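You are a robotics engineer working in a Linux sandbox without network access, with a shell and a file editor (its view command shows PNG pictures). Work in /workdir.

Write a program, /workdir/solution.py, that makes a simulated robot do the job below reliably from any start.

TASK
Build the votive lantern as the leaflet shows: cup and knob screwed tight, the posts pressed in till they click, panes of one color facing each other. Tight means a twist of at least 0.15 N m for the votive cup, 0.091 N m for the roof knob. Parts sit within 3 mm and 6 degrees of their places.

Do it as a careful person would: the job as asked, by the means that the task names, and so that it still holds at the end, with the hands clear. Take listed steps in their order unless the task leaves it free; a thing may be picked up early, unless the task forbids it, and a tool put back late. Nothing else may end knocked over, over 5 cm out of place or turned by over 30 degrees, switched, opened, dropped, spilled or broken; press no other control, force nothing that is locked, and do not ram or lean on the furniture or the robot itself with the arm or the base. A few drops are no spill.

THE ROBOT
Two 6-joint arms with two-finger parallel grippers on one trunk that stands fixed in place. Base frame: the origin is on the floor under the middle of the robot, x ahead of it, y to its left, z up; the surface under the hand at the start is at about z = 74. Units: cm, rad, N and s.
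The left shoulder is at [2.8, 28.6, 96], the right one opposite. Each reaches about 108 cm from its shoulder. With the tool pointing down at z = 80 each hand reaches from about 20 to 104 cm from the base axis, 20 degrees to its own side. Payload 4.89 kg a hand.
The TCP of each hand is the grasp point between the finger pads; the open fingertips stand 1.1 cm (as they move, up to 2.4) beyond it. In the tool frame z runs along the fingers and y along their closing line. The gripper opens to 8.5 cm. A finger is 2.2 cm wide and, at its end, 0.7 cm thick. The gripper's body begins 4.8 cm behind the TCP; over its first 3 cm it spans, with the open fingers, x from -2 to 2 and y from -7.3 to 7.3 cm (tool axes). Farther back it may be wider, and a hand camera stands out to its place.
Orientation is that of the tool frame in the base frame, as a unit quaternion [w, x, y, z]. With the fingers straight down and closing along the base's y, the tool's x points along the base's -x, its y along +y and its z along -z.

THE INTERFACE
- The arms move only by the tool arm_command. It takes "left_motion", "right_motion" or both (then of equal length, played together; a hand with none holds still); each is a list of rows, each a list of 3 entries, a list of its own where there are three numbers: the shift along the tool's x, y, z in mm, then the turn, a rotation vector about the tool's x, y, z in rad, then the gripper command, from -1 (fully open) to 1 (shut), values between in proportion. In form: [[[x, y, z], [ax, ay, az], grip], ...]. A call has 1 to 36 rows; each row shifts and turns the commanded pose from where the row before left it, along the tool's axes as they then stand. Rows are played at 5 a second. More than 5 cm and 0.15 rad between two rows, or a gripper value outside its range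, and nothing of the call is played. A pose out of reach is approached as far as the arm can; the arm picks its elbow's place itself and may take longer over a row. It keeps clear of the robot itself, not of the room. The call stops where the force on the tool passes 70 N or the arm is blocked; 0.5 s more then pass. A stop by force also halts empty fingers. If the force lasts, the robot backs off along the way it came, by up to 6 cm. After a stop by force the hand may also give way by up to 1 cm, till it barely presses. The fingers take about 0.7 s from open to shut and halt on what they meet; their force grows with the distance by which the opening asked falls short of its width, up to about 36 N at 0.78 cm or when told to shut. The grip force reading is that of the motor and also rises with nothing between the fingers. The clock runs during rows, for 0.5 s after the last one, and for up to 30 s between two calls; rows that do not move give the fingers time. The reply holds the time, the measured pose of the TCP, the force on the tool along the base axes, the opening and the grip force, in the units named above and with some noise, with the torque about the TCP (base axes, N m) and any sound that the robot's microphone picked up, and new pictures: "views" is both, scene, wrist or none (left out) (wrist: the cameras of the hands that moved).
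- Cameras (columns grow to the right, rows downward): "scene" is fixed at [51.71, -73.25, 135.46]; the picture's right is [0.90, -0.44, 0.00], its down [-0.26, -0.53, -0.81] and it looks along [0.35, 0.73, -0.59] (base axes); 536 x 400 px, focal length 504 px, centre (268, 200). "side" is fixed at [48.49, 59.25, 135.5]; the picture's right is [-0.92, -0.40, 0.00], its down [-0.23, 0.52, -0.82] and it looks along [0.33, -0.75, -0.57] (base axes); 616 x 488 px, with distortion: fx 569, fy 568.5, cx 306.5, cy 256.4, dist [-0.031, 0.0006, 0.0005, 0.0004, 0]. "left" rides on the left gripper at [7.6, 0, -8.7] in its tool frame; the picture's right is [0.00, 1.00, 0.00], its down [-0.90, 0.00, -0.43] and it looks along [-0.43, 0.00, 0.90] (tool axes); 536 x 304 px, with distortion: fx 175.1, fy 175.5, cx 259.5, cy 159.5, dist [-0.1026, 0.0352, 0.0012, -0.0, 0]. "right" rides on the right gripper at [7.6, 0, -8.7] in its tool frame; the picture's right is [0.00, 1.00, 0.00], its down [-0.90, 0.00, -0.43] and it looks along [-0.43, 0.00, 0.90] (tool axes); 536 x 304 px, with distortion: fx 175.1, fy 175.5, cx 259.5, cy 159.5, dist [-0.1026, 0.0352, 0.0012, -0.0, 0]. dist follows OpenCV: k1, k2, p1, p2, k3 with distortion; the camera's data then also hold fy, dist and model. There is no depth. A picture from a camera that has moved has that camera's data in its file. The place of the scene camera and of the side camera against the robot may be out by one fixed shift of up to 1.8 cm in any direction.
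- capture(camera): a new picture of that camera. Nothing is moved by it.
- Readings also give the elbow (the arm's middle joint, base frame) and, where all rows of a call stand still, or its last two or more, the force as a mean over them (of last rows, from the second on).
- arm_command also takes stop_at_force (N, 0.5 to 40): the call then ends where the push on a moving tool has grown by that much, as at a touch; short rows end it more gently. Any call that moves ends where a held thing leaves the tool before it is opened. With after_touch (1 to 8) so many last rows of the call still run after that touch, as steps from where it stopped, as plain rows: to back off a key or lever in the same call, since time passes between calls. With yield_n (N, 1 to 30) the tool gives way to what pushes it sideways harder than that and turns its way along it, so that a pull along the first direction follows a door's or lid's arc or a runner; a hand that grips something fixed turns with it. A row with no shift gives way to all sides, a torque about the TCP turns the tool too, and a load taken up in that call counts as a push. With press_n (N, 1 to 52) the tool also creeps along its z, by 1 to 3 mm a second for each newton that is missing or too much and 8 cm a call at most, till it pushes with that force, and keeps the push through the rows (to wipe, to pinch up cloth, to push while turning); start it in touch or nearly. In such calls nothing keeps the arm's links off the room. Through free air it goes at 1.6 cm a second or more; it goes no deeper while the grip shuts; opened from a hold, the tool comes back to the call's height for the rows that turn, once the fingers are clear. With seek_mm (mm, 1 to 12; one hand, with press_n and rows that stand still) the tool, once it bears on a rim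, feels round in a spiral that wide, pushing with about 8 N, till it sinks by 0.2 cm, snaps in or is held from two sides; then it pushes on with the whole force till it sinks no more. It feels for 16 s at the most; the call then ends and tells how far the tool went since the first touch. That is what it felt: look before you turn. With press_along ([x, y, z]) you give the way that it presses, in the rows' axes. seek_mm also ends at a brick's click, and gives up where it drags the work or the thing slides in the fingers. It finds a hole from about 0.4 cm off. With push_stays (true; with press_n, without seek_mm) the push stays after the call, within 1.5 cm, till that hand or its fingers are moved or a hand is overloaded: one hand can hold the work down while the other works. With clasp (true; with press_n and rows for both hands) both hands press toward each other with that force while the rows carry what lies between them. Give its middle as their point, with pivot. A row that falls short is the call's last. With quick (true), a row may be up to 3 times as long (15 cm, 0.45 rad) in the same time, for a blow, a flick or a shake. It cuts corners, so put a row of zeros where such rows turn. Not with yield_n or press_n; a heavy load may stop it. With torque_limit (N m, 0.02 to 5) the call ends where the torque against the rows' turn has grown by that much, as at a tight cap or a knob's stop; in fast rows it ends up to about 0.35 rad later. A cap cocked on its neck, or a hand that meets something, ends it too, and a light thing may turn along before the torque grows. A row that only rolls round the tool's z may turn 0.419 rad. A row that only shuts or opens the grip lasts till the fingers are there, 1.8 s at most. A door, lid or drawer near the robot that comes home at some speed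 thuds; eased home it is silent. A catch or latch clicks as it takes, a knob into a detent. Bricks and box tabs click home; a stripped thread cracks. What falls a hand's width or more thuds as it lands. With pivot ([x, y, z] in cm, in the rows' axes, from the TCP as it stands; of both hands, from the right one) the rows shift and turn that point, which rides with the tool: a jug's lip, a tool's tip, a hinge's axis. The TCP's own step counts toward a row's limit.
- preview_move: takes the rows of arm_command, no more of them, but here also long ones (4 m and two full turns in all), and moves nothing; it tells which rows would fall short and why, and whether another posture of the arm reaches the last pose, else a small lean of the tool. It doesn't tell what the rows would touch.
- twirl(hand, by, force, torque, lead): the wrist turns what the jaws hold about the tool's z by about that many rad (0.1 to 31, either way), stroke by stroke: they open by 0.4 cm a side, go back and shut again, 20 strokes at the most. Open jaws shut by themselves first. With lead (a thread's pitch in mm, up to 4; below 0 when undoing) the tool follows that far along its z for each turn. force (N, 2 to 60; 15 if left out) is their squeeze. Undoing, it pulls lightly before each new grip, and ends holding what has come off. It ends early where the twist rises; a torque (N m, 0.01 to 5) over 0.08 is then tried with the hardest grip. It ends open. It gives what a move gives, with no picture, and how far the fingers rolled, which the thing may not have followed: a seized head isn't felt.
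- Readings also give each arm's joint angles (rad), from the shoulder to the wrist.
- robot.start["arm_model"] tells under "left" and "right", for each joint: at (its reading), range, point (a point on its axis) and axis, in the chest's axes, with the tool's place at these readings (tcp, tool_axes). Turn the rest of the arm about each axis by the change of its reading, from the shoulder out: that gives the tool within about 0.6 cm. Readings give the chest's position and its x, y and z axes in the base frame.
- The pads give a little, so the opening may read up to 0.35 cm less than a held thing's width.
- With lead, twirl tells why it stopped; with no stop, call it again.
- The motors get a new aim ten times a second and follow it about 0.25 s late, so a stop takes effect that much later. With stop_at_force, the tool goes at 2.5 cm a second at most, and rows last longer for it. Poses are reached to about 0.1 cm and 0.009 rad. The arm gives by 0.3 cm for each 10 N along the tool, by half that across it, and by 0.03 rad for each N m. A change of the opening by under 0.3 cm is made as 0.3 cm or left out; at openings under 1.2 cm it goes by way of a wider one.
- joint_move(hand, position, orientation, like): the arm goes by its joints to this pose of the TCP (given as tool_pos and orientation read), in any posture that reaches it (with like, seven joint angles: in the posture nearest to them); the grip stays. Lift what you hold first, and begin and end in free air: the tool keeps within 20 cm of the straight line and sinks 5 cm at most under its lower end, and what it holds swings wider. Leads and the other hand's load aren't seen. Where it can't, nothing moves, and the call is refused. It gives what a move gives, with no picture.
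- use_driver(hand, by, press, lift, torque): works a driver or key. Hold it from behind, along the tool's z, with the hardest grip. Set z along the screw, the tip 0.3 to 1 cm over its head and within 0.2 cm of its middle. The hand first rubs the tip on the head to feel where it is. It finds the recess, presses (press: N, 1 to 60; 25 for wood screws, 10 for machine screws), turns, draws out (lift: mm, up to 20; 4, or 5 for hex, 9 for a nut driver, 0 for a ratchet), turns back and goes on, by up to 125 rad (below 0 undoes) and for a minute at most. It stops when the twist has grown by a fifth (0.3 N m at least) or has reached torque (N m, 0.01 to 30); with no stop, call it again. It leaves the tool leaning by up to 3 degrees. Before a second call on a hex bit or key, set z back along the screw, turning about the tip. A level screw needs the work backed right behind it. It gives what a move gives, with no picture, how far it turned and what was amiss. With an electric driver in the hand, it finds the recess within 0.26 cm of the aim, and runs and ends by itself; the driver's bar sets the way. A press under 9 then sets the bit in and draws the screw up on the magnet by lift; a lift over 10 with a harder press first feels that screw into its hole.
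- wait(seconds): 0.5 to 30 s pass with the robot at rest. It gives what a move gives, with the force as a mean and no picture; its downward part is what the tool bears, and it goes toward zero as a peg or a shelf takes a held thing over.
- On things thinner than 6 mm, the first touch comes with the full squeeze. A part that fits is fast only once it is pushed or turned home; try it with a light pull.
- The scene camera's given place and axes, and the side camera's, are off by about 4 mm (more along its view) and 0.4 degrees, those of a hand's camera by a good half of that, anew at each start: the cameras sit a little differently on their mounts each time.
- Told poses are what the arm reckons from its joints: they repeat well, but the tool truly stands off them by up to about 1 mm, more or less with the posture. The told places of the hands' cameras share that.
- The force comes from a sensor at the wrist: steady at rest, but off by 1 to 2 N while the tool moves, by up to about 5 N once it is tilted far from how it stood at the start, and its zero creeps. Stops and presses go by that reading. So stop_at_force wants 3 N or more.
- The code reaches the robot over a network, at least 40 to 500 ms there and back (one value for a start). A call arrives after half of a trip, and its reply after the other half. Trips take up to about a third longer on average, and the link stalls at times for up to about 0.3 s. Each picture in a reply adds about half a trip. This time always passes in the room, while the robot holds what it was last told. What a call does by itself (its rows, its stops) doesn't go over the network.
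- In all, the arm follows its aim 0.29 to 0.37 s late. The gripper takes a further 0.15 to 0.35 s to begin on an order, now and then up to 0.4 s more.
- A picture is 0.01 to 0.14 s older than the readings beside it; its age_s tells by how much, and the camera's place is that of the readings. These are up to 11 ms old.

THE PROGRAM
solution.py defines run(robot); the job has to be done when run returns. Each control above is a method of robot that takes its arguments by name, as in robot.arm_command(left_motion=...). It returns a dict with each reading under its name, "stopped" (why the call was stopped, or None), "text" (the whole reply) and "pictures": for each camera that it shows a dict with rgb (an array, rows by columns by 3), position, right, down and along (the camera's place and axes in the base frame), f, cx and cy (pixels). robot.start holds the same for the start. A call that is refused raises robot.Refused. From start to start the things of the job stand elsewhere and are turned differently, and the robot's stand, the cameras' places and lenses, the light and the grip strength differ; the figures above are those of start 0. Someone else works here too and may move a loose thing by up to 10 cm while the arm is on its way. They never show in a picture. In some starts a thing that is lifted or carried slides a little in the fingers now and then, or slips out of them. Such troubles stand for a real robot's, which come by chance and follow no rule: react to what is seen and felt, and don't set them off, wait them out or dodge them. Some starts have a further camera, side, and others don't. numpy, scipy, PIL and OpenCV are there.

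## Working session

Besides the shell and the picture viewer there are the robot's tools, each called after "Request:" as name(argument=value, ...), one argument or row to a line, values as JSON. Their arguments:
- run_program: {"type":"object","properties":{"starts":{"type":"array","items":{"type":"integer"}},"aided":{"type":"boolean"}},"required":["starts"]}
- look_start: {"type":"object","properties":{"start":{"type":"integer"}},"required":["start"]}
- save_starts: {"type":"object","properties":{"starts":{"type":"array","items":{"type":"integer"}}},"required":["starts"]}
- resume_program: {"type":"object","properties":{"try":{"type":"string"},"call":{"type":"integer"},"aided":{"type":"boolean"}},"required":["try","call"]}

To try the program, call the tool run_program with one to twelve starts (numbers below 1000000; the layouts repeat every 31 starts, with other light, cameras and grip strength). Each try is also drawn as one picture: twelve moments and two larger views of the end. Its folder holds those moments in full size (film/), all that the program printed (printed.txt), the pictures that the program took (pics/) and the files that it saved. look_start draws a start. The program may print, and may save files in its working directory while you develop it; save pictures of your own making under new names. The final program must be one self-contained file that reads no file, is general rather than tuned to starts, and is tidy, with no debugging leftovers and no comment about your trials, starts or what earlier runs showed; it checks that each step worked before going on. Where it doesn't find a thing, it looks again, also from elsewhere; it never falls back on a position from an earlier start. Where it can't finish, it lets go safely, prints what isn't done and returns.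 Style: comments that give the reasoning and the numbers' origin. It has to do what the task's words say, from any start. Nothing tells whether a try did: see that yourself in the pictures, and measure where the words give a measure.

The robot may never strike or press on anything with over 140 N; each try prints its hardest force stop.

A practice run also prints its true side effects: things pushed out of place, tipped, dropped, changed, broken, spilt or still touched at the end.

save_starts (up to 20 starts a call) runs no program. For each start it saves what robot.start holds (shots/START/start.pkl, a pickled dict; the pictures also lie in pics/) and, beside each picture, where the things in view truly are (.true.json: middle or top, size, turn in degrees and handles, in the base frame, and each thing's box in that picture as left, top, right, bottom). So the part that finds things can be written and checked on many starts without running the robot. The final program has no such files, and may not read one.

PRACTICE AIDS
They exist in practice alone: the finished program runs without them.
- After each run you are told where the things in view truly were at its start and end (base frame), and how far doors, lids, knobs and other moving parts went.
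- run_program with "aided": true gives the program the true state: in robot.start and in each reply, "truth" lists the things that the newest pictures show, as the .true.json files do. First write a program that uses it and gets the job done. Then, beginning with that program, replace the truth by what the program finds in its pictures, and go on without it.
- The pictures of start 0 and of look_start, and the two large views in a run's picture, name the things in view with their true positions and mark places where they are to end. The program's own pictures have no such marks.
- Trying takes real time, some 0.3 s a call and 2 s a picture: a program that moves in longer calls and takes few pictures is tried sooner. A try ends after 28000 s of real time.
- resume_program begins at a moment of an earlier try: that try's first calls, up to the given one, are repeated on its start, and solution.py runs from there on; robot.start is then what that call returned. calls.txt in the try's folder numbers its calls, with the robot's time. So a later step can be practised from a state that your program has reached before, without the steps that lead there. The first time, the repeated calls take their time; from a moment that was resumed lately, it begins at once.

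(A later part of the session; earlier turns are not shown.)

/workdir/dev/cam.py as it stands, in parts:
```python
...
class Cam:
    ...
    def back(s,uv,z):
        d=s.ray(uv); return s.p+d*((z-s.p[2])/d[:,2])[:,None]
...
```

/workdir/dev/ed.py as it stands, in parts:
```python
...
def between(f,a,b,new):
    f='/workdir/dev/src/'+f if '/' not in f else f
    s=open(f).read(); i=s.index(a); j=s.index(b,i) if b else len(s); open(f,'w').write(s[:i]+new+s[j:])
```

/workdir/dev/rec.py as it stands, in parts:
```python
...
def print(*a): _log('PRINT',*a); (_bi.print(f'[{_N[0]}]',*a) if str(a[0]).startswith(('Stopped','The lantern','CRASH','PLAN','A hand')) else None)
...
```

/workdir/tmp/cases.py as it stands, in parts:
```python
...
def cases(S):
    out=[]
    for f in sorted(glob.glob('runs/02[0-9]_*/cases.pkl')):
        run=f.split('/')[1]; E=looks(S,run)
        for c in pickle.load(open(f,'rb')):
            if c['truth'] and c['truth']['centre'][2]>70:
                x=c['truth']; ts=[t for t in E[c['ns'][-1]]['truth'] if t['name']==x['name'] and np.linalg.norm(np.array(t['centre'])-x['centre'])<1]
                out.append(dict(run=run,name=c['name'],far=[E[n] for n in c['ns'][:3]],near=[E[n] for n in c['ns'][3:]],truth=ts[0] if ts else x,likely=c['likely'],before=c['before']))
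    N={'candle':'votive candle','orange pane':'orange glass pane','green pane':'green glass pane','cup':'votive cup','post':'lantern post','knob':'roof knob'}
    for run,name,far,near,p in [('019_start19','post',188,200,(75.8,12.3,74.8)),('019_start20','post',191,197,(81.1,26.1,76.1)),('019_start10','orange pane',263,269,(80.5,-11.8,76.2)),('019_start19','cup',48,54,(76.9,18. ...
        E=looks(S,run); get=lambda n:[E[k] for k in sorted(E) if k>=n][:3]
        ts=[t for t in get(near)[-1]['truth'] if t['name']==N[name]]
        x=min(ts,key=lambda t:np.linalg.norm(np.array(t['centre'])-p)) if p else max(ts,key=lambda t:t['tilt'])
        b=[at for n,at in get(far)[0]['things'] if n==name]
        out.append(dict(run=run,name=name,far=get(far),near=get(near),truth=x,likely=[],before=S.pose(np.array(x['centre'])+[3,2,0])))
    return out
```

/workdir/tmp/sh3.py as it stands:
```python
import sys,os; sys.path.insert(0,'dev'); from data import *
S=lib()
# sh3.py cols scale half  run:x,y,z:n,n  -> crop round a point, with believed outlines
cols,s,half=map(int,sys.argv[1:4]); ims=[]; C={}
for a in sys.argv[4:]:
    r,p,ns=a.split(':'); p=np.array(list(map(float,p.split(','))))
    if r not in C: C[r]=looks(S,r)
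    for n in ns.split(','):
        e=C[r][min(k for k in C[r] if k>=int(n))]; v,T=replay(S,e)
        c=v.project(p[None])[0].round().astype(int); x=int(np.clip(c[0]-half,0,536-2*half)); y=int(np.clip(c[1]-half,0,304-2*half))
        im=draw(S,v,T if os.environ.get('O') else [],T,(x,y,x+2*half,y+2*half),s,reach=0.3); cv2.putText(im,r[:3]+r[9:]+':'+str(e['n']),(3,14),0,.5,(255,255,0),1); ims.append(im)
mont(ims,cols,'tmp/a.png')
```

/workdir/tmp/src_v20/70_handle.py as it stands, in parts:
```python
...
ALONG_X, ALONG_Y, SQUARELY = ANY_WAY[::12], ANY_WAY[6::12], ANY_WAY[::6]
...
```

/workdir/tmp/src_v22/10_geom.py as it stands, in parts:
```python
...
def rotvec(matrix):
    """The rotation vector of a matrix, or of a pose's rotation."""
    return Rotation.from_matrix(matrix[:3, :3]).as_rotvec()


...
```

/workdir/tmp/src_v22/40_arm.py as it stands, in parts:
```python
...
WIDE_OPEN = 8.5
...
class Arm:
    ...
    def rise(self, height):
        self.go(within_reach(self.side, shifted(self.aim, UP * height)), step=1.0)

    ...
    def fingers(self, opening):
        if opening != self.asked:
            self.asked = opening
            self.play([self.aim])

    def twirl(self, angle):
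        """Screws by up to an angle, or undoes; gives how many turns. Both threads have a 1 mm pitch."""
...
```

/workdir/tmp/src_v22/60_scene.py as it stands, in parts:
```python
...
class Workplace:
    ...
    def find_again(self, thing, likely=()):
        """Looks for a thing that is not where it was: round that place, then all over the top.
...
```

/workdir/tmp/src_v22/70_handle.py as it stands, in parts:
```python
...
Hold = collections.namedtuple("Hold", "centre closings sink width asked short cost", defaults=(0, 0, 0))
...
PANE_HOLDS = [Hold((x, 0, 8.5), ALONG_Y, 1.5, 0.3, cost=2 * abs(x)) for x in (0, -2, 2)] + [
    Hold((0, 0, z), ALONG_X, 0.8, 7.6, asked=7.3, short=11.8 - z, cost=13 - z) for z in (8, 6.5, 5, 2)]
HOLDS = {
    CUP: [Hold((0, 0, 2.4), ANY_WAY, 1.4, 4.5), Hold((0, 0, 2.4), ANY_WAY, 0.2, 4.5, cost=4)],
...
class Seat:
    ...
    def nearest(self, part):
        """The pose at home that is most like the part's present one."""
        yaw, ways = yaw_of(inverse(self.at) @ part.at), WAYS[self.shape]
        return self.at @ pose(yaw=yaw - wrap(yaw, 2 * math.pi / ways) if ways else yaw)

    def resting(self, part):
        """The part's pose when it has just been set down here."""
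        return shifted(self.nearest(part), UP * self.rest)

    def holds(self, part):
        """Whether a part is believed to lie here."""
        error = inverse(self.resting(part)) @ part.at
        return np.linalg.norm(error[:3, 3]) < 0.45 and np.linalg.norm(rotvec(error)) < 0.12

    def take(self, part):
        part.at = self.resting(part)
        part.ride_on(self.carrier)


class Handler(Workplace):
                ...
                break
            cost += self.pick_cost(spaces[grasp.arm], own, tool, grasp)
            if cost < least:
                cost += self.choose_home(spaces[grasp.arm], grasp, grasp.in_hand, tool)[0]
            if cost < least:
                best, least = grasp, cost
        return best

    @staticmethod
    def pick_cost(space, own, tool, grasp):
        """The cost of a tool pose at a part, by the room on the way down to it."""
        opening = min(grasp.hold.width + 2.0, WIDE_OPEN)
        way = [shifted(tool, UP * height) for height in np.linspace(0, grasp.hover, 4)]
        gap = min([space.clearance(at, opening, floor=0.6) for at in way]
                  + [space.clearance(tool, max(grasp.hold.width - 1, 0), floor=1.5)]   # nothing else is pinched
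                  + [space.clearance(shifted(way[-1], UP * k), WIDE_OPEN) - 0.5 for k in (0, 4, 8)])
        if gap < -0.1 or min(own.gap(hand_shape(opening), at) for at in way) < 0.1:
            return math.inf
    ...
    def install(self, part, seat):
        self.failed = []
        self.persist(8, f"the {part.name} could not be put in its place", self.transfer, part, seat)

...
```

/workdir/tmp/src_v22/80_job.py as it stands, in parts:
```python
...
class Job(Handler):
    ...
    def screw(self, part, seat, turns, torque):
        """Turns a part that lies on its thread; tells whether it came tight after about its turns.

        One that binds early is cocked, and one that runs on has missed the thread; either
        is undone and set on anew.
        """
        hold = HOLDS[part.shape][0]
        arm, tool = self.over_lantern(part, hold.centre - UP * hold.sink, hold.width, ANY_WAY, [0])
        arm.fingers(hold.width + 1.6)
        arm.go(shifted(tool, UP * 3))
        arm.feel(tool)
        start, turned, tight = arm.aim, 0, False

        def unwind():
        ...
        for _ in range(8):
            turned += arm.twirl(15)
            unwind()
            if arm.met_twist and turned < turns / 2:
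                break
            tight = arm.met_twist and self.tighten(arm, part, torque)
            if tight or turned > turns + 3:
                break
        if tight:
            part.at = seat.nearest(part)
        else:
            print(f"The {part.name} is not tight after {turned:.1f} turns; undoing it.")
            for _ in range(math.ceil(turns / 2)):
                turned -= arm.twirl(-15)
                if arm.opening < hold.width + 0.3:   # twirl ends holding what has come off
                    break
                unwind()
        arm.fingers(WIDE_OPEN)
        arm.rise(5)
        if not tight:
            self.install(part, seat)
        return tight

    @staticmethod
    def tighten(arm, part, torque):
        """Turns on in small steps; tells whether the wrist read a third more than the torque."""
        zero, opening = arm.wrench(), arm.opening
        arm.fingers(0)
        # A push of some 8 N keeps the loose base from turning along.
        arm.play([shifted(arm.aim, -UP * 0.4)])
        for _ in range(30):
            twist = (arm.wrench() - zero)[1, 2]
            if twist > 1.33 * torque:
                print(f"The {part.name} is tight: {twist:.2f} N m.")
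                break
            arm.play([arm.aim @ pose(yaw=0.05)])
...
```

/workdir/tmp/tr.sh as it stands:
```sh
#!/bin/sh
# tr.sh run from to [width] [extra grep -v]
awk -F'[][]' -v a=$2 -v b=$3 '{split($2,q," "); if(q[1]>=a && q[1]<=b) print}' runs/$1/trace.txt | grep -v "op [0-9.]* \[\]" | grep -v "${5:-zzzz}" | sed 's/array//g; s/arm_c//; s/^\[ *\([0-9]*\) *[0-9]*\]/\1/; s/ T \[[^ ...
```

Request:
run_program(
  starts=[35,36,38,39,40,42],
  aided=true,
)

```text
start 35: the program ran to its end; ended at 1110 s after 393 calls; force stops 0; side effects: none; picture: runs/023_start35/film.png
truly, at the start (base frame, cm): lantern base middle [76.2, 5.4, 76.0], turned -80.0 degrees; votive candle middle [59.9, 8.1, 76.1], turned 138.0 degrees; orange glass pane middle [80.2, -18.7, 79.3], turned -109.0 degrees; green glass pane middle [84.4, -20.1, 79.3], turned -109.0 degrees; orange glass pane middle [88.5, -21.6, 79.3], turned -109.0 degrees; green glass pane middle [92.7, -23.0, 79.3], turned -109.0 degrees; lantern top frame middle [93.0, 13.5, 74.6], turned -100.0 degrees; lantern roof middle [92.3, -5.1, 76.8], turned 8.0 degrees; votive cup middle [63.8, -5.1, 75.7], turned 97.0 degrees; lantern post middle [68.7, 25.6, 80.5], turned 10.0 degrees; lantern post middle [73.6, 26.5, 80.5], turned 10.0 degrees; lantern post middle [78.6, 27.3, 80.5], turned 10.0 degrees; lantern post middle [83.5, 28.2, 80.5], turned 10.0 degrees; roof knob middle [98.5, 34.0, 75.0], turned 28.0 degrees; lantern post holder middle [76.1, 26.9, 75.2], turned 10.0 degrees; glass pane holder middle [86.4, -20.9, 75.1], turned -109.0 degrees
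truly, at the end (base frame, cm): lantern base middle [76.3, 5.4, 76.0], turned -80.0 degrees; votive candle middle [76.2, 5.4, 80.8], turned 133.0 degrees; orange glass pane middle [75.5, 9.6, 81.7], turned -170.0 degrees; green glass pane middle [72.1, 4.7, 81.7], turned -80.0 degrees; orange glass pane middle [77.1, 1.2, 81.7], turned -170.0 degrees; green glass pane middle [84.7, -10.0, 75.5], turned -141.0 degrees; lantern top frame middle [93.0, 13.5, 74.6], turned -100.0 degrees; lantern roof middle [92.5, -4.9, 76.9], turned 7.0 degrees; votive cup middle [76.3, 5.4, 78.7], turned 101.0 degrees; lantern post middle [81.3, 1.9, 81.8], turned 10.0 degrees; lantern post middle [79.7, 10.4, 81.8], turned 10.0 degrees; lantern post middle [72.8, 0.4, 81.8], turned 10.0 degrees; lantern post middle [71.3, 8.9, 81.8], turned 11.0 degrees; roof knob middle [98.5, 34.0, 75.0], turned 28.0 degrees
[0] PLAN {'green pane': (23.02, 1), 'post': (5.13, 3)} {'pane rack': 0, 'frame': 0} ['knob'] []
[392] Stopped: the green pane could not be put in its place. Not done: the green panes, the frame, the roof, the knob.

start 36: the program ran to its end; ended at 1192 s after 445 calls; force stops 0; side effects: none; picture: runs/023_start36/film.png
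truly, at the start (base frame, cm): lantern base middle [77.0, -4.0, 76.0], turned 23.0 degrees; votive candle middle [62.9, 3.2, 76.1], turned -34.0 degrees; orange glass pane middle [66.5, -20.5, 79.3], turned -122.0 degrees; green glass pane middle [70.2, -22.9, 79.3], turned -122.0 degrees; orange glass pane middle [74.0, -25.3, 79.3], turned -122.0 degrees; green glass pane middle [77.7, -27.6, 79.3], turned -122.0 degrees; lantern top frame middle [93.1, 7.1, 74.6], turned 91.0 degrees; lantern roof middle [93.9, -7.8, 76.8], turned -101.0 degrees; votive cup middle [93.2, 18.6, 75.7], turned -180.0 degrees; lantern post middle [67.6, 17.0, 80.5], turned -17.0 degrees; lantern post middle [72.3, 15.5, 80.5], turned -17.0 degrees; lantern post middle [77.1, 14.1, 80.5], turned -17.0 degrees; lantern post middle [81.9, 12.7, 80.5], turned -17.0 degrees; roof knob middle [59.9, -9.1, 75.0], turned -145.0 degrees; lantern post holder middle [74.7, 14.8, 75.2], turned -17.0 degrees; glass pane holder middle [72.1, -24.1, 75.1], turned -122.0 degrees
truly, at the end (base frame, cm): lantern base middle [77.0, -3.8, 76.0], turned 24.0 degrees; votive candle middle [77.0, -3.8, 80.8], turned -40.0 degrees; orange glass pane middle [75.3, 0.1, 81.7], turned 24.0 degrees; green glass pane middle [73.0, -5.6, 81.7], turned -66.0 degrees; orange glass pane middle [78.8, -7.7, 81.7], turned -156.0 degrees; green glass pane middle [80.9, -2.0, 81.7], turned -66.0 degrees; lantern top frame middle [76.9, -3.8, 87.3], turned 114.0 degrees; lantern roof middle [77.0, -3.7, 90.1], turned -66.0 degrees; votive cup middle [77.0, -3.8, 78.7], turned -175.0 degrees; lantern post middle [82.7, -6.0, 81.8], turned -66.0 degrees; lantern post middle [79.2, 1.9, 81.8], turned 24.0 degrees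; lantern post middle [74.8, -9.5, 81.8], turned 24.0 degrees; lantern post middle [71.3, -1.6, 81.8], turned 24.0 degrees; roof knob middle [77.0, -3.7, 93.0], turned -145.0 degrees
[0] PLAN {'orange pane': (33.7, 0), 'green pane': (16.4, 0), 'post': (6.11, 2)} {'base': 6, 'post holder': 3} [] []
[444] The lantern is built.

start 38: the program ran to its end; ended at 1246 s after 431 calls; force stops 0; side effects: none; picture: runs/023_start38/film.png
truly, at the start (base frame, cm): lantern base middle [65.1, 0.9, 76.0], turned -53.0 degrees; votive candle middle [63.8, -18.5, 76.1], turned 118.0 degrees; orange glass pane middle [75.9, -29.5, 79.3], turned -103.0 degrees; green glass pane middle [80.2, -30.4, 79.3], turned -103.0 degrees; orange glass pane middle [84.5, -31.4, 79.3], turned -103.0 degrees; green glass pane middle [88.7, -32.4, 79.3], turned -103.0 degrees; lantern top frame middle [90.6, 2.7, 74.6], turned -59.0 degrees; lantern roof middle [87.5, -14.9, 76.8], turned -17.0 degrees; votive cup middle [72.5, 26.2, 75.7], turned 56.0 degrees; lantern post middle [79.1, 15.4, 80.5], turned 3.0 degrees; lantern post middle [84.1, 15.7, 80.5], turned 3.0 degrees; lantern post middle [89.1, 16.0, 80.5], turned 3.0 degrees; lantern post middle [94.1, 16.4, 80.5], turned 3.0 degrees; roof knob middle [78.6, 0.0, 75.0], turned -84.0 degrees; lantern post holder middle [86.6, 15.9, 75.2], turned 3.0 degrees
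truly, at the end (base frame, cm): lantern base middle [65.1, 0.9, 76.0], turned -53.0 degrees; votive candle middle [65.2, 0.9, 80.8], turned 125.0 degrees; orange glass pane middle [62.6, 4.3, 81.7], turned -143.0 degrees; green glass pane middle [61.7, -1.7, 81.7], turned 127.0 degrees; orange glass pane middle [67.8, -2.5, 81.7], turned -143.0 degrees; green glass pane middle [68.5, 3.5, 81.7], turned -53.0 degrees; lantern top frame middle [65.1, 0.8, 87.3], turned -53.0 degrees; lantern roof middle [65.1, 0.7, 90.1], turned -53.0 degrees; votive cup middle [65.1, 0.9, 78.7], turned 58.0 degrees; lantern post middle [71.2, 0.1, 81.8], turned 37.0 degrees; lantern post middle [65.9, 6.9, 81.8], turned 38.0 degrees; lantern post middle [64.3, -5.1, 81.8], turned 37.0 degrees; lantern post middle [59.1, 1.7, 81.8], turned 37.0 degrees; roof knob middle [65.1, 0.7, 93.0], turned -85.0 degrees
[0] PLAN {'green pane': (3.78, 0), 'post': (5.27, 3)} {'base': 13, 'post holder': 2, 'pane rack': 1, 'roof': 0} [] []
[430] The lantern is built.

start 39: the program ran to its end; ended at 1238 s after 445 calls; force stops 0; side effects: none; picture: runs/023_start39/film.png
truly, at the start (base frame, cm): lantern base middle [66.7, 10.6, 76.0], turned -112.0 degrees; votive candle middle [83.0, -4.2, 76.1], turned 2.0 degrees; orange glass pane middle [81.0, -19.5, 79.3], turned -82.0 degrees; green glass pane middle [85.3, -18.9, 79.3], turned -82.0 degrees; orange glass pane middle [89.7, -18.2, 79.3], turned -82.0 degrees; green glass pane middle [94.0, -17.6, 79.3], turned -82.0 degrees; lantern top frame middle [91.9, 15.3, 74.6], turned -110.0 degrees; lantern roof middle [97.9, -1.5, 76.8], turned -83.0 degrees; votive cup middle [87.5, 37.9, 75.7], turned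 -97.0 degrees; lantern post middle [79.4, 27.8, 80.5], turned 3.0 degrees; lantern post middle [84.4, 28.1, 80.5], turned 3.0 degrees; lantern post middle [89.4, 28.3, 80.5], turned 3.0 degrees; lantern post middle [94.4, 28.6, 80.5], turned 3.0 degrees; roof knob middle [102.4, 32.5, 75.0], turned 95.0 degrees
truly, at the end (base frame, cm): lantern base middle [66.7, 10.6, 76.0], turned -111.0 degrees; votive candle middle [66.6, 10.6, 80.8], turned 72.0 degrees; orange glass pane middle [62.6, 12.2, 81.7], turned -111.0 degrees; green glass pane middle [65.2, 6.6, 81.7], turned -21.0 degrees; orange glass pane middle [70.7, 9.1, 81.7], turned -111.0 degrees; green glass pane middle [68.2, 14.7, 81.7], turned -21.0 degrees; lantern top frame middle [66.6, 10.6, 87.3], turned -111.0 degrees; lantern roof middle [66.6, 10.6, 90.1], turned -110.0 degrees; votive cup middle [66.7, 10.6, 78.7], turned -91.0 degrees; lantern post middle [72.2, 13.1, 81.8], turned -23.0 degrees; lantern post middle [69.2, 5.1, 81.8], turned -21.0 degrees; lantern post middle [64.2, 16.2, 81.8], turned -21.0 degrees; lantern post middle [61.1, 8.2, 81.8], turned -21.0 degrees; roof knob middle [66.6, 10.6, 93.0], turned 97.0 degrees
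[0] PLAN {'orange pane': (4.38, 0), 'green pane': (6.49, 0), 'post': (2.07, 0)} {'base': 1, 'roof': 0} [] []
[444] The lantern is built.

start 40: the program ran to its end; ended at 7957 s after 2734 calls; force stops 1, the hardest at 91 N; side effects: ln knob on the floor; picture: runs/023_start40/film.png
truly, at the start (base frame, cm): lantern base middle [64.0, -23.1, 76.0], turned 90.0 degrees; votive candle middle [71.2, -7.1, 76.1], turned 138.0 degrees; orange glass pane middle [84.0, -28.3, 79.3], turned -102.0 degrees; green glass pane middle [88.3, -29.2, 79.3], turned -102.0 degrees; orange glass pane middle [92.6, -30.2, 79.3], turned -102.0 degrees; green glass pane middle [96.9, -31.1, 79.3], turned -102.0 degrees; lantern top frame middle [88.0, -9.9, 74.6], turned -59.0 degrees; lantern roof middle [66.6, 4.7, 76.8], turned 176.0 degrees; votive cup middle [65.7, 16.4, 75.7], turned 20.0 degrees; lantern post middle [78.1, 13.4, 80.5], turned 0.0 degrees; lantern post middle [83.1, 13.4, 80.5], turned 0.0 degrees; lantern post middle [88.1, 13.4, 80.5], turned 0.0 degrees; lantern post middle [93.1, 13.5, 80.5], turned 0.0 degrees; roof knob middle [83.7, 23.1, 75.0], turned -133.0 degrees; glass pane holder middle [90.4, -29.7, 75.1], turned -102.0 degrees
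truly, at the end (base frame, cm): lantern base middle [63.5, -22.5, 76.0], turned 84.0 degrees; votive candle middle [63.6, -22.5, 80.8], turned 132.0 degrees; orange glass pane middle [64.0, -18.2, 81.7], turned 174.0 degrees; green glass pane middle [59.3, -22.0, 81.7], turned -96.0 degrees; orange glass pane middle [63.1, -26.8, 81.7], turned -6.0 degrees; green glass pane middle [67.8, -22.9, 81.7], turned -96.0 degrees; lantern top frame middle [63.5, -22.5, 87.3], turned -97.0 degrees; lantern roof middle [64.2, -21.7, 90.8], turned 173.0 degrees; votive cup middle [63.5, -22.5, 78.7], turned 28.0 degrees; lantern post middle [68.3, -18.7, 81.8], turned -6.0 degrees; lantern post middle [67.4, -27.2, 81.8], turned -6.0 degrees; lantern post middle [59.7, -17.8, 81.8], turned -6.0 degrees; lantern post middle [58.8, -26.3, 81.8], turned -6.0 degrees; roof knob middle [5.6, 365.8, 1.3], turned -47.0 degrees
[0] PLAN {'orange pane': (1.99, 1), 'post': (2.64, 1)} {'base': 2, 'frame': 0} ['knob'] []
[2733] Stopped: the knob did not come tight. Not done: the knob.

start 42: the program ran to its end; ended at 1191 s after 468 calls; force stops 0; side effects: none; picture: runs/023_start42/film.png
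truly, at the start (base frame, cm): lantern base middle [60.4, -17.3, 76.0], turned -23.0 degrees; votive candle middle [98.1, -38.5, 76.1], turned -127.0 degrees; orange glass pane middle [74.0, -36.2, 79.3], turned -94.0 degrees; green glass pane middle [78.4, -36.5, 79.3], turned -94.0 degrees; orange glass pane middle [82.8, -36.9, 79.3], turned -94.0 degrees; green glass pane middle [87.2, -37.2, 79.3], turned -94.0 degrees; lantern top frame middle [94.2, -6.3, 74.6], turned -82.0 degrees; lantern roof middle [93.5, -23.2, 76.8], turned 87.0 degrees; votive cup middle [73.5, -24.5, 75.7], turned 127.0 degrees; lantern post middle [66.2, 3.6, 80.5], turned 6.0 degrees; lantern post middle [71.2, 4.2, 80.5], turned 6.0 degrees; lantern post middle [76.2, 4.7, 80.5], turned 6.0 degrees; lantern post middle [81.1, 5.3, 80.5], turned 6.0 degrees; roof knob middle [89.1, 12.6, 75.0], turned -164.0 degrees; glass pane holder middle [80.6, -36.7, 75.1], turned -94.0 degrees; lantern post holder middle [73.7, 4.4, 75.2], turned 6.0 degrees
truly, at the end (base frame, cm): lantern base middle [60.4, -17.3, 76.0], turned -24.0 degrees; votive candle middle [60.4, -17.3, 80.8], turned -135.0 degrees; orange glass pane middle [56.5, -15.5, 81.7], turned -114.0 degrees; green glass pane middle [58.7, -21.2, 81.7], turned -24.0 degrees; orange glass pane middle [64.4, -19.0, 81.7], turned -113.0 degrees; green glass pane middle [62.2, -13.3, 81.7], turned -23.0 degrees; lantern top frame middle [60.4, -17.2, 87.3], turned -114.0 degrees; lantern roof middle [60.4, -17.1, 90.1], turned 67.0 degrees; votive cup middle [60.4, -17.3, 78.7], turned 147.0 degrees; lantern post middle [66.1, -15.0, 81.8], turned -24.0 degrees; lantern post middle [62.6, -22.9, 81.8], turned -24.0 degrees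; lantern post middle [58.2, -11.6, 81.8], turned -24.0 degrees; lantern post middle [54.8, -19.5, 81.8], turned -24.0 degrees; roof knob middle [60.4, -17.1, 93.0], turned -148.0 degrees
[0] PLAN {'orange pane': (4.4, 1), 'post': (7.2, 0)} {'post holder': 1} [] []
[467] The lantern is built.
```

```bash
cd /workdir; sh tmp/tr.sh 023_start35 300 393 170 "refit\|held\|tumbled" | head -50; echo; grep -n "STEP 8" runs/023_start40/trace.txt; n=$(grep "STEP 8" runs/023_start40/trace.txt | sed 's/^\[ *\([0-9]*\).*/\1/'); sh tmp/tr.sh 023_start40 $n $((n+75)) 210 "tumbled" | head -60
```

```text
301 fallen green pane True [84.79 -10.08 75.4 ] axis [0.62 -0.74 0.26] err [0.09 -0.08 -0.1 ] yaw -1.5 tilt 75.2/105
301 GRASP none green pane
301 GRASP none green pane
301 PRINT Looking for the green pane.
313 fallen green pane True [84.79 -10.12 75.4 ] axis [0.62 -0.74 0.26] err [0.09 -0.12 -0.1 ] yaw -1.5 tilt 75.2/105
313 PRINT Trouble: no hand could take the green pane as it seemed to lie.
314 GRASP none green pane
314 GRASP none green pane
314 PRINT Looking for the green pane.
326 fallen green pane True [84.8 -10.1 75.4] axis [0.62 -0.74 0.26] err [0.1 -0.1 -0.1] yaw -1.4 tilt 75.2/105
326 PRINT Trouble: no hand could take the green pane as it seemed to lie.
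327 GRASP none green pane
327 GRASP none green pane
327 PRINT Looking for the green pane.
339 fallen green pane True [84.8 -10.09 75.4 ] axis [0.62 -0.74 0.26] err [0.1 -0.09 -0.1 ] yaw -1.5 tilt 75.2/105
339 PRINT Trouble: no hand could take the green pane as it seemed to lie.
340 GRASP none green pane
340 GRASP none green pane
340 PRINT Looking for the green pane.
352 fallen green pane True [84.78 -10.1 75.4 ] axis [0.62 -0.74 0.26] err [0.08 -0.1 -0.1 ] yaw -1.5 tilt 75.2/105
352 PRINT Trouble: no hand could take the green pane as it seemed to lie.
353 GRASP none green pane
353 GRASP none green pane
353 PRINT Looking for the green pane.
365 fallen green pane True [84.8 -10.1 75.4] axis [0.62 -0.74 0.26] err [0.1 -0.1 -0.1] yaw -1.5 tilt 75.2/105
365 PRINT Trouble: no hand could take the green pane as it seemed to lie.
366 GRASP none green pane
366 GRASP none green pane
366 PRINT Looking for the green pane.
378 fallen green pane True [84.78 -10.09 75.4 ] axis [0.62 -0.74 0.26] err [0.08 -0.09 -0.1 ] yaw -1.5 tilt 75.2/105
378 PRINT Trouble: no hand could take the green pane as it seemed to lie.
379 GRASP none green pane
379 GRASP none green pane
379 PRINT Looking for the green pane.
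391 fallen green pane True [84.79 -10.1 75.4 ] axis [0.62 -0.74 0.26] err [0.09 -0.1 -0.1 ] yaw -1.5 tilt 75.2/105
391 PRINT Trouble: no hand could take the green pane as it seemed to lie.
392 PRINT Stopped: the green pane could not be put in its place. Not done: the green panes, the frame, the roof, the knob.
393

202:[395   955] STEP 8 the knob
395 TRUTH new place lantern roof [64.0, -23.1, 90.1] 179.0 0
395 seen roof True 0.99/124 err [-0. 0.13 -0.05] yaw 0.5
395 STEP 8 the knob
395 GRASP knob left [83.53 22.84 75.02] w 2.55 z 1.4 lean 0.15 spare 16.7 roll 0.2
399 refit knob q 0.93/42 moved [0.17 0.2 ] err [-0. -0.06 0.02]
399 refit knob q 0.93/42 moved [0. 0.] err [0. -0.06 0.02]
406 held knob q 0.76/21 shift [0. 0. 0.] rot [-0. -0. 0.] err [0.21 -0.06 0.04] tilt 0.1/0
406 refit base q 0.80/314 moved [-0.04 -0.15] err [-0.05 -0.02 -0. ] yaw -0.3
406 refit roof q 0.83/86 moved [-0.01 -0. ] err [-0.06 -0.02 -0.05] yaw 0.6
409 l [63.79, -23.06, 95.27] F [1.5, 0.1, 1.8] op 2.57 ['touch']
413 TRUTH new place roof knob [63.8, -23.1, 93.6] -134.0 0
413 seen knob True 0.98/42 err [0.14 -0.02 -0.08]
416 refit base q 0.92/300 moved [0. 0.13] err [-0.04 0.12 -0. ] yaw -0.1
416 refit roof q 0.95/152 moved [-0.03 -0.01] err [0.11 0.11 -0.05] yaw 0.7
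420 twirl r [63.83, -22.99, 95.1] F [1.6, -0.3, -0.6] op 3.94 ['fingers rolled: 6.999', 'strokes: 4']
420 PRINT INJECTED BIND knob
421 PRINT The knob is not tight after 1.1 turns; undoing it.
422 twirl r [63.88, -23.1, 95.19] F [2.1, 0.0, -0.7] op 3.86 ['fingers rolled: -12.549', 'strokes: 8', 'stopped: it turns too hard, or the strokes slip, at about 0.39 N m']
424 twirl r [64.02, -23.1, 95.27] F [1.6, 0.3, -0.7] op 3.86 ['fingers rolled: -8.343', 'strokes: 8']
426 twirl r [64.04, -23.12, 95.17] F [1.6, 0.2, -0.7] op 3.94 ['fingers rolled: -5.55', 'strokes: 8']
429 GRASP knob right [63.91 -22.99 93.52] w 2.55 z 1.4 lean 0.00 spare 27.0 roll -0.2
431 refit roof q 0.86/152 moved [0.16 0.07] err [0.07 0.08 -0.05] yaw -0.7
431 refit knob q 0.71/42 moved [0.05 0.04] err [0.12 0.12 -0.08]
438 held knob q 0.78/23 shift [0. 0. 0.] rot [0. -0. -0.] err [0.26 0. -0.12]
438 refit base q 0.62/257 moved [0.05 -0.31] err [0. -0.3 -0. ]
438 refit roof q 0.55/75 moved [0.03 -0.01] err [0.35 -0.35 -2.05] yaw 0.1
440 held knob q 0.65/23 shift [0. 0. 0.] rot [0. -0. -0.] err [0.18 0.01 -0.07]
440 refit base q 0.54/253 moved [-0.01 -0.26] err [-0.01 -0.56 -0. ] yaw 0.1
440 refit roof q 0.50/76 moved [0.05 -0. ] err [0.19 -0.31 -2.05] yaw -0.0
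442 held knob q 0.64/22 shift [0. 0. 0.] rot [0. -0. -0.] err [0.19 0.08 -0.08]
442 refit base q 0.54/251 moved [0.02 -0.31] err [0.01 -0.87 -0. ] yaw 0.1
442 refit roof q 0.57/74 moved [0.06 -0.01] err [0.26 -0.23 -2.05] yaw 0.6
444 TRUTH new place lantern roof [64.1, -23.9, 92.1] -180.0 0
444 held knob q 0.68/22 shift [0. 0. 0.] rot [0. -0. -0.] err [0.22 0.08 -0.13]
444 refit base q 0.48/264 moved [-0. -0.29] err [0.01 -1.16 -0. ] yaw 0.2
444 refit roof q 0.52/75 moved [0.09 -0. ] err [0.25 -0.23 -2.05] yaw 0.4
446 held knob q 0.70/23 shift [0. 0. 0.] rot [0. -0. -0.] err [0.22 0.06 -0.07]
446 refit base q 0.48/266 moved [-0.03 -0.34] err [-0.02 -1.51 -0. ] yaw 0.1
446 refit roof q 0.52/75 moved [0.07 -0.01] err [0.3 -0.27 -2.05]
448 TRUTH new place lantern roof [64.2, -24.5, 92.1] 179.0 0
448 held knob q 0.68/22 shift [0. 0. 0.] rot [0. -0. -0.] err [0.25 0.03 -0.04]
448 refit base q 0.51/249 moved [0.02 -0.31] err [0. -1.82 -0. ] yaw 0.1
448 refit roof q 0.51/76 moved [0.04 -0.01] err [0.26 -0.29 -2.05] yaw 0.6
448 PRINT Trouble: the knob could not be lined up with its place.
451 TRUTH new place lantern roof [64.3, -24.8, 93.3] 179.0 0
451 held knob q 0.65/23 shift [0. 0. 0.] rot [0. -0. -0.] err [0.18 0.04 -0.04]
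451 refit base q 0.49/247 moved [0.01 -0.54] err [0.01 -2.36 -0. ] yaw -0.0
451 refit roof q 0.42/85 moved [0.02 -0. ] err [0.18 -0.54 -3.25] yaw 0.4
453 held knob q 0.74/23 shift [0. 0. 0.] rot [0. -0. -0.] err [0.23 0.01 -0.08]
453 refit base q 0.48/248 moved [-0.02 -0.51] err [-0.01 -2.87 -0. ] yaw -0.1
453 refit roof q 0.42/84 moved [0.01 -0.01] err [0.17 -0.55 -3.25] yaw -0.0
455 TRUTH new place lantern roof [64.3, -25.9, 93.3] 178.0 0
455 held knob q 0.73/22 shift [0. 0. 0.] rot [0. -0. -0.] err [0.21 0.06 -0.11]
455 refit base q 0.47/246 moved [0. -0.54] err [-0.01 -3.41 -0. ] yaw -0.2
455 refit roof q 0.44/84 moved [0.03 -0.01] err [0.21 -0.5 -3.25] yaw 0.5
457 held knob q 0.70/23 shift [0. 0. 0.] rot [0. -0. -0.] err [0.19 0.03 -0.06]
457 refit base q 0.44/248 moved [-0.04 -0.53] err [-0.04 -3.93 -0. ] yaw -0.5
457 refit roof q 0.41/86 moved [-0. -0.01] err [0.07 -0.54 -3.25] yaw -0.0
459 TRUTH new place lantern roof [64.3, -27.0, 93.3] 177.0 0
459 held knob q 0.68/22 shift [0. 0. 0.] rot [0. -0. -0.] err [0.19 0.08 -0.14]
```

```bash
cd /workdir; export OMP_NUM_THREADS=1; grep -n -i "force on the tool\|70 N" runs/023_start40/trace.txt | cut -c1-330 | head -3; n=$(grep -i "force on the tool\|70 N" runs/023_start40/trace.txt | head -1 | sed 's/^\[ *\([0-9]*\).*/\1/'); sh tmp/tr.sh 023_start40 $((n-12)) $((n+1)) 170 tumbled; python3 tmp/sh3.py 3 2 100 023_start35:84.8,-10,75.4:297,299,301; cat > tmp/e.py <<'E'
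import sys; sys.path.insert(0,'dev'); from ed import *
sub('/workdir/tmp/cases.py',"('021_start25','cup',49","('023_start35','green pane',291,297,(84.8,-10,75.4)),('021_start25','cup',49")
E
python3 tmp/e.py; python3 tmp/gq.py 23s35:297; for r in 36 38 39 42; do echo == $r; grep -E "INJ|Trouble|stopped [0-9]|fallen|find " runs/023_start$r/trace.txt | sed 's/ cpu.*//; s/  */ /g; s/^\[ *\([0-9]*\) *[0-9]*\]/\1/; s/axis.*err/err/; s/PRINT //' | awk '$1>35' | cut -c1-110; done
```

```text
276:[485  1415]     arm_c r [64.37, -19.46, 95.24] F [-2.7, -3.8, 0.9] T [-0.12, 0.28, -0.05] op 2.57 ['stops so far: 1, the hardest at 91 N', 'stopped in row 9 (right hand): the force on the tool passed its limit at 91 N (the readings are from after the stop); the commanded pose is now the measured one']
277:[485  1415] PRINT Trouble: the right hand was stopped: stopped in row 9 (right hand): the force on the tool passed its limit at 91 N (the readings are from after the stop); the commanded pose is now the measured one.
477 fallen knob True [64.31 -27.32 93.64] axis [-0.11 0.14 -0.98] err [0.01 0.18 -0.66] tilt 169.7/0
477 GRASP none knob
477 GRASP knob right [64.31 -27.32 93.64] w 2.55 z 1.4 spare lean 0.75 spare 36.7 roll 1.0
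479 refit knob q 0.90/39 moved [0.14 -0.13] err [0.14 0.04 -0.66] tilt 169.7/0
479 refit knob q 0.90/39 moved [0.01 -0.01] err [0.15 0.04 -0.66] tilt 169.7/0
485 r [64.37, -19.46, 95.24] F [-2.7, -3.8, 0.9] op 2.57 ['stops so far: 1, the hardest at 91 N', 'stopped in row 9 (right hand): the force on the tool passed its limit a
485 PRINT Trouble: the right hand was stopped: stopped in row 9 (right hand): the force on the tool passed its limit at 91 N (the readings are from after the stop); the c
486 r [64.23, -19.53, 97.21] F [2.0, -0.1, -1.6] op 2.57 ['stops so far: 1, the hardest at 91 N']
23s35:297 width axis [ 0.77  0.63 -0.04] z [ 0.62 -0.74  0.26]
   (np.float64(-0.23), array([-0.23, -0.06,  0.37,  0.54]), 7.6, 2, 0.45, np.float64(0.4))
   (np.float64(-0.23), array([-0.23, -0.06,  0.37,  0.54]), 7.6, 2, 0.45, np.float64(0.4))
   (np.float64(-0.35), array([-0.35, -0.04,  1.17,  0.54]), 7.6, 2, 0.3, np.float64(0.2))
   (np.float64(-0.35), array([-0.35, -0.04,  1.17,  0.54]), 7.6, 2, 0.3, np.float64(0.2))
   (np.float64(-0.43), array([-0.2 , -0.43,  2.01,  0.53]), 7.6, 8, 0.3, np.float64(1.8))
== 36
147 INJECTED DROP post [77.14 14.09 86.53]
148 Trouble: the post slipped out of the left hand.
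163 fallen post True [77.13 14.09 80.55] err [ 0.03 -0.01 0.05] yaw -1.6 tilt 0.0/0
163 INJECTED MOVE post holder [-5.96 0.45 0. ]
171 find post holder True [74.77 14.82 75.2 ] err [ 0.07 0.02 -0. ] yaw 0.3 tilt 0.0/0
220 INJECTED MOVE base [-5.53 5.48 0. ]
224 INJECTED DROP orange pane [68.48 -6.07 97.49]
225 Trouble: the orange pane slipped out of the right hand.
240 fallen orange pane True [ 50.78 -17.35 74.15] err [-0.12 0.05 0.05] yaw 0.8 tilt 90.0/90
256 find base True [76.84 -3.83 76. ] err [-0.16 0.07 -0. ] yaw 0.2 tilt 0.0/0
292 INJECTED DROP green pane [ 69.6 -22.62 95.59]
293 Trouble: the green pane slipped out of the right hand.
308 fallen green pane True [ 64.21 -17.42 75.72] err [-0.09 0.08 -0.18] yaw -0.7 tilt 68.4/112
333 fallen green pane True [ 58.55 -38.92 74.15] err [-0.15 0.08 0.05] yaw -0.4 tilt 90.0/90
== 38
135 INJECTED MOVE post holder [ 3.81 -1.79 0. ]
143 find post holder True [86.56 15.89 75.2 ] err [-0.04 -0.01 -0. ] yaw 0.7 tilt 0.0/0
173 INJECTED DROP post [93.98 16.38 85.5 ]
174 Trouble: the post slipped out of the left hand.
189 fallen post True [94.09 16.34 80.55] err [-0.01 0.04 0.05] yaw 0.6 tilt 0.0/0
239 INJECTED MOVE pane rack [2.59 4.84 0. ]
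247 find pane rack True [ 82.3 -31.1 75.1] err [-0. -0.2 -0. ] yaw 0.3 tilt 0.0/0
274 INJECTED DROP green pane [ 80.09 -30.57 82.26]
275 Trouble: the green pane slipped out of the right hand.
290 fallen green pane True [ 75.17 -29.55 76.34] err [ 0.07 -0.15 0.04] yaw -0.4 tilt 90.0/90
314 The green pane stopped 6.1 cm over its seat; trying again.
362 INJECTED MOVE roof [-5.34 3.3 0. ]
371 find roof True [ 87.51 -15.11 76.85] err [ 0.01 -0.21 0.05] yaw -0.1 tilt 0.0/0
== 39
83 INJECTED MOVE base [ 2.71 -2.68 0. ]
91 find base True [66.69 10.65 76. ] err [-0.01 -0.05 -0. ] yaw 0.4 tilt 0.0/0
110 INJECTED DROP post [79.47 27.79 82.63]
201 INJECTED DROP orange pane [ 80.79 -19.26 83.38]
202 Trouble: the orange pane slipped out of the right hand.
217 fallen orange pane True [ 80.87 -19.36 79.35] err [-0.03 0.14 0.05] yaw 0.1 tilt 0.0/0
291 INJECTED DROP green pane [ 85.18 -18.63 85.44]
292 Trouble: the green pane slipped out of the right hand.
307 fallen green pane True [ 84.82 -18.28 80.94] err [0.02 0.12 0.04] yaw -0.3 tilt 0.0/0
357 INJECTED MOVE roof [ 0.85 -3.15 0. ]
366 find roof True [97.78 -1.34 76.85] err [-0.12 0.16 0.05] yaw 0.1 tilt 0.0/0
373 Trouble: the roof slipped out of the right hand.
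388 fallen roof True [97.91 -2.32 76.85] err [-0.09 0.18 -0.05] yaw 0.3 tilt 0.0/0
== 42
97 INJECTED DROP post [66.29 3.66 87.58]
98 Trouble: the post slipped out of the right hand.
113 fallen post True [66.32 3.73 80.55] err [0.12 0.03 0.05] yaw 0.5 tilt 0.0/0
113 INJECTED MOVE post holder [-8.89 -0.09 0. ]
121 find post holder True [73.81 4.54 75.2 ] err [ 0.11 0.14 -0. ] yaw 0.4 tilt 0.0/0
179 The post stopped 1.1 cm over its seat; trying again.
195 The post stopped 1.0 cm over its seat; trying again.
213 The post stopped 1.4 cm over its seat; trying again.
323 INJECTED DROP orange pane [ 82.83 -36.83 83.38]
324 Trouble: the orange pane slipped out of the right hand.
339 fallen orange pane True [ 82.87 -36.73 79.35] err [0.07 0.07 0.05] yaw -0.1 tilt 0.0/0
```

View /workdir/tmp/a.png

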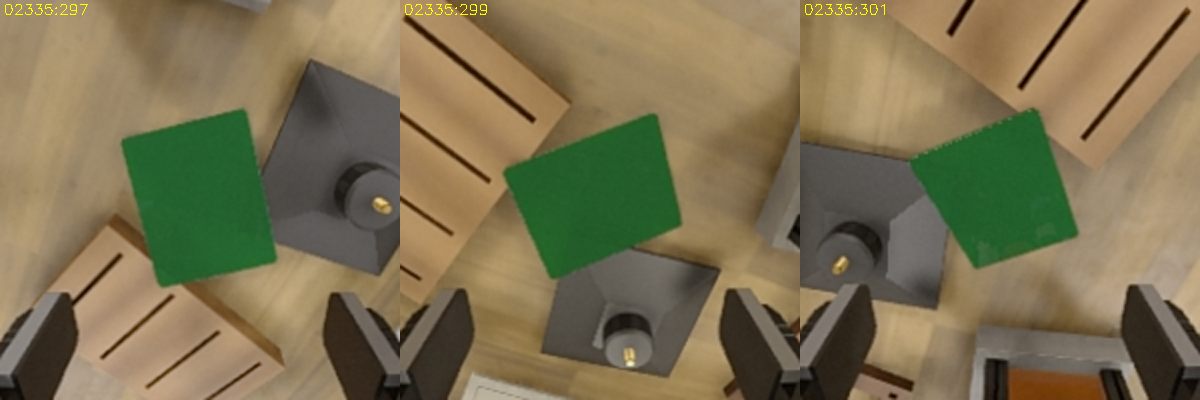

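```bash
cd /workdir; export OMP_NUM_THREADS=1; cat > tmp/e.py <<'E'
import sys; sys.path.insert(0,'dev'); from ed import *
sub('70_handle.py','''    Hold((0, 0, z), ALONG_X, 0.8, 7.6, asked=7.3, short=11.8 - z, cost=13 - z) for z in (8, 6.5, 5, 2)]
''','''    Hold((0, 0, z), ALONG_X, sink, 7.6, asked=7.3, short=11.8 - z, cost=14 - z - sink)
    for z in (8, 6.5, 5, 3, 1) for sink in (0.8, 0.3)]
''')
sub('70_handle.py','''        """Whether a part is believed to lie here."""
        error = inverse(self.resting(part)) @ part.at
        return np.linalg.norm(error[:3, 3]) < 0.45 and np.linalg.norm(rotvec(error)) < 0.12
''','''        """Whether a part is believed to lie here, at any height between resting and home."""
        error = inverse(self.nearest(part)) @ part.at
        error[2, 3] -= np.clip(error[2, 3], 0, self.rest)
        return np.linalg.norm(error[:3, 3]) < 0.45 and np.linalg.norm(rotvec(error)) < 0.12
''')
sub('80_job.py','''        One that binds early is cocked, and one that runs on has missed the thread; either
        is undone and set on anew.
''','''        One that binds early is cocked, and is turned back. One that runs on has missed the
        thread. Neither is lifted while it is on its seat, since the thread may have caught.
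''')
between('80_job.py','''        if tight:
            part.at = seat.nearest(part)''','''    @staticmethod
    def tighten''','''        if not tight:
            print(f"The {part.name} is not tight after {turned:.1f} turns.")
            if arm.met_twist and turned < turns / 2:
                arm.twirl(-2 * math.pi * (turned + 0.5))
        arm.fingers(WIDE_OPEN)
        arm.rise(5)
        if tight:
            part.at = seat.nearest(part)
        else:
            self.find_again(part, [seat.resting(part), seat.nearest(part)])
            if not seat.holds(part):
                self.install(part, seat)
            seat.take(part)
        return tight

''')
E
python3 tmp/e.py; python3 tmp/gq.py 23s35:297 | head -3; sh tmp/tr.sh 023_start42 158 232 150 tumbled
```

```text
23s35:297 width axis [ 0.77  0.63 -0.04] z [ 0.62 -0.74  0.26]
   (np.float64(-0.01), array([-0.01,  0.2 ,  0.62,  0.55]), 7.6, 1, 0.3, np.float64(0.2))
   (np.float64(-0.01), array([-0.01,  0.2 ,  0.62,  0.55]), 7.6, 1, 0.3, np.float64(0.2))
161 r [62.6, -22.9, 86.48] F [-0.4, 0.2, 0.7] op 1.59 ['touch']
165 r [62.63, -22.91, 86.48] F [-0.4, 0.5, 0.9] op 1.59 ['touch']
169 r [62.67, -22.91, 86.48] F [-0.1, 0.5, -0.1] op 1.59 ['touch']
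179 held post q 0.37/63 shift [0.13 0.08 0. ] rot [-0.07 0.34 0.03] err [0.07 -0.02 -0.02] yaw -0.2 tilt 0.3/3
179 PRINT The post stopped 1.1 cm over its seat; trying again.
182 held post q 0.69/65 shift [0.26 0.03 0.01] rot [-0.01 0.68 0.01] err [-0.06 0.1 -0.08] yaw -0.2 tilt 0.4/3
182 refit base q 0.89/370 moved [-0.01 0. ] err [0.04 0.1 0. ] yaw -0.2
185 r [62.81, -22.99, 86.41] F [-0.8, 0.0, -0.1] op 1.59 ['touch']
195 held post q 0.68/65 shift [0.1 0.02 -0.14] rot [0. 1.9 0.01] err [0.08 0.08 0.11] yaw -0.2 tilt 1.9/5
195 PRINT The post stopped 1.0 cm over its seat; trying again.
198 held post q 0.69/64 shift [0.06 -0.02 -0.16] rot [0.02 1.56 -0.01] err [0.15 -0.01 0.29] yaw -0.2 tilt 1.4/3
198 refit base q 0.88/371 moved [0.01 -0.01] err [0.05 0.09 0. ] yaw -0.2
200 held post q 0.72/64 shift [0.1 0. -0.05] rot [-0.01 0.19 0. ] err [0.14 0.05 0.33] yaw -0.3 tilt 0.3/1
200 refit base q 0.88/369 moved [-0. -0.01] err [0.05 0.08 0. ] yaw -0.1
203 r [62.58, -22.8, 86.36] F [0.4, 0.3, 0.2] op 1.59 ['touch']
213 held post q 0.72/68 shift [0.36 0. -0. ] rot [0.01 1.04 0. ] err [-0.07 0.18 -0.09] yaw -0.2 tilt 1.1/4
213 PRINT The post stopped 1.4 cm over its seat; trying again.
216 held post q 0.68/66 shift [0.04 0.02 0. ] rot [-0.02 0.28 0.01] err [-0.05 0.16 -0.15] yaw -0.3 tilt 0.5/3
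216 refit base q 0.89/368 moved [0.02 0.03] err [0.07 0.12 0. ] yaw -0.2
219 r [62.96, -23.06, 85.27] F [-0.4, 0.4, 1.0] op 1.59 ['touch']
223 r [62.9, -23.03, 84.74] F [-8.3, -0.7, 16.5] op 1.59 ['heard: snap']
228 TRUTH new place lantern post [62.7, -22.9, 81.8] -23.0 0
228 seen post True 0.83/94 err [0.02 0.07 0.08] yaw -0.2
228 GRASP post right [76.28 4.82 80.55] w 1.6 z 8.5 lean 0.00 spare 7.3 roll 0.3
230 refit post holder q 0.88/323 moved [-0.06 -0.03] err [0.03 0.11 -0. ] yaw 0.5
230 refit post q 0.80/86 moved [-0.04 0. ] err [-0.02 0.09 0.05] yaw 0.5
```

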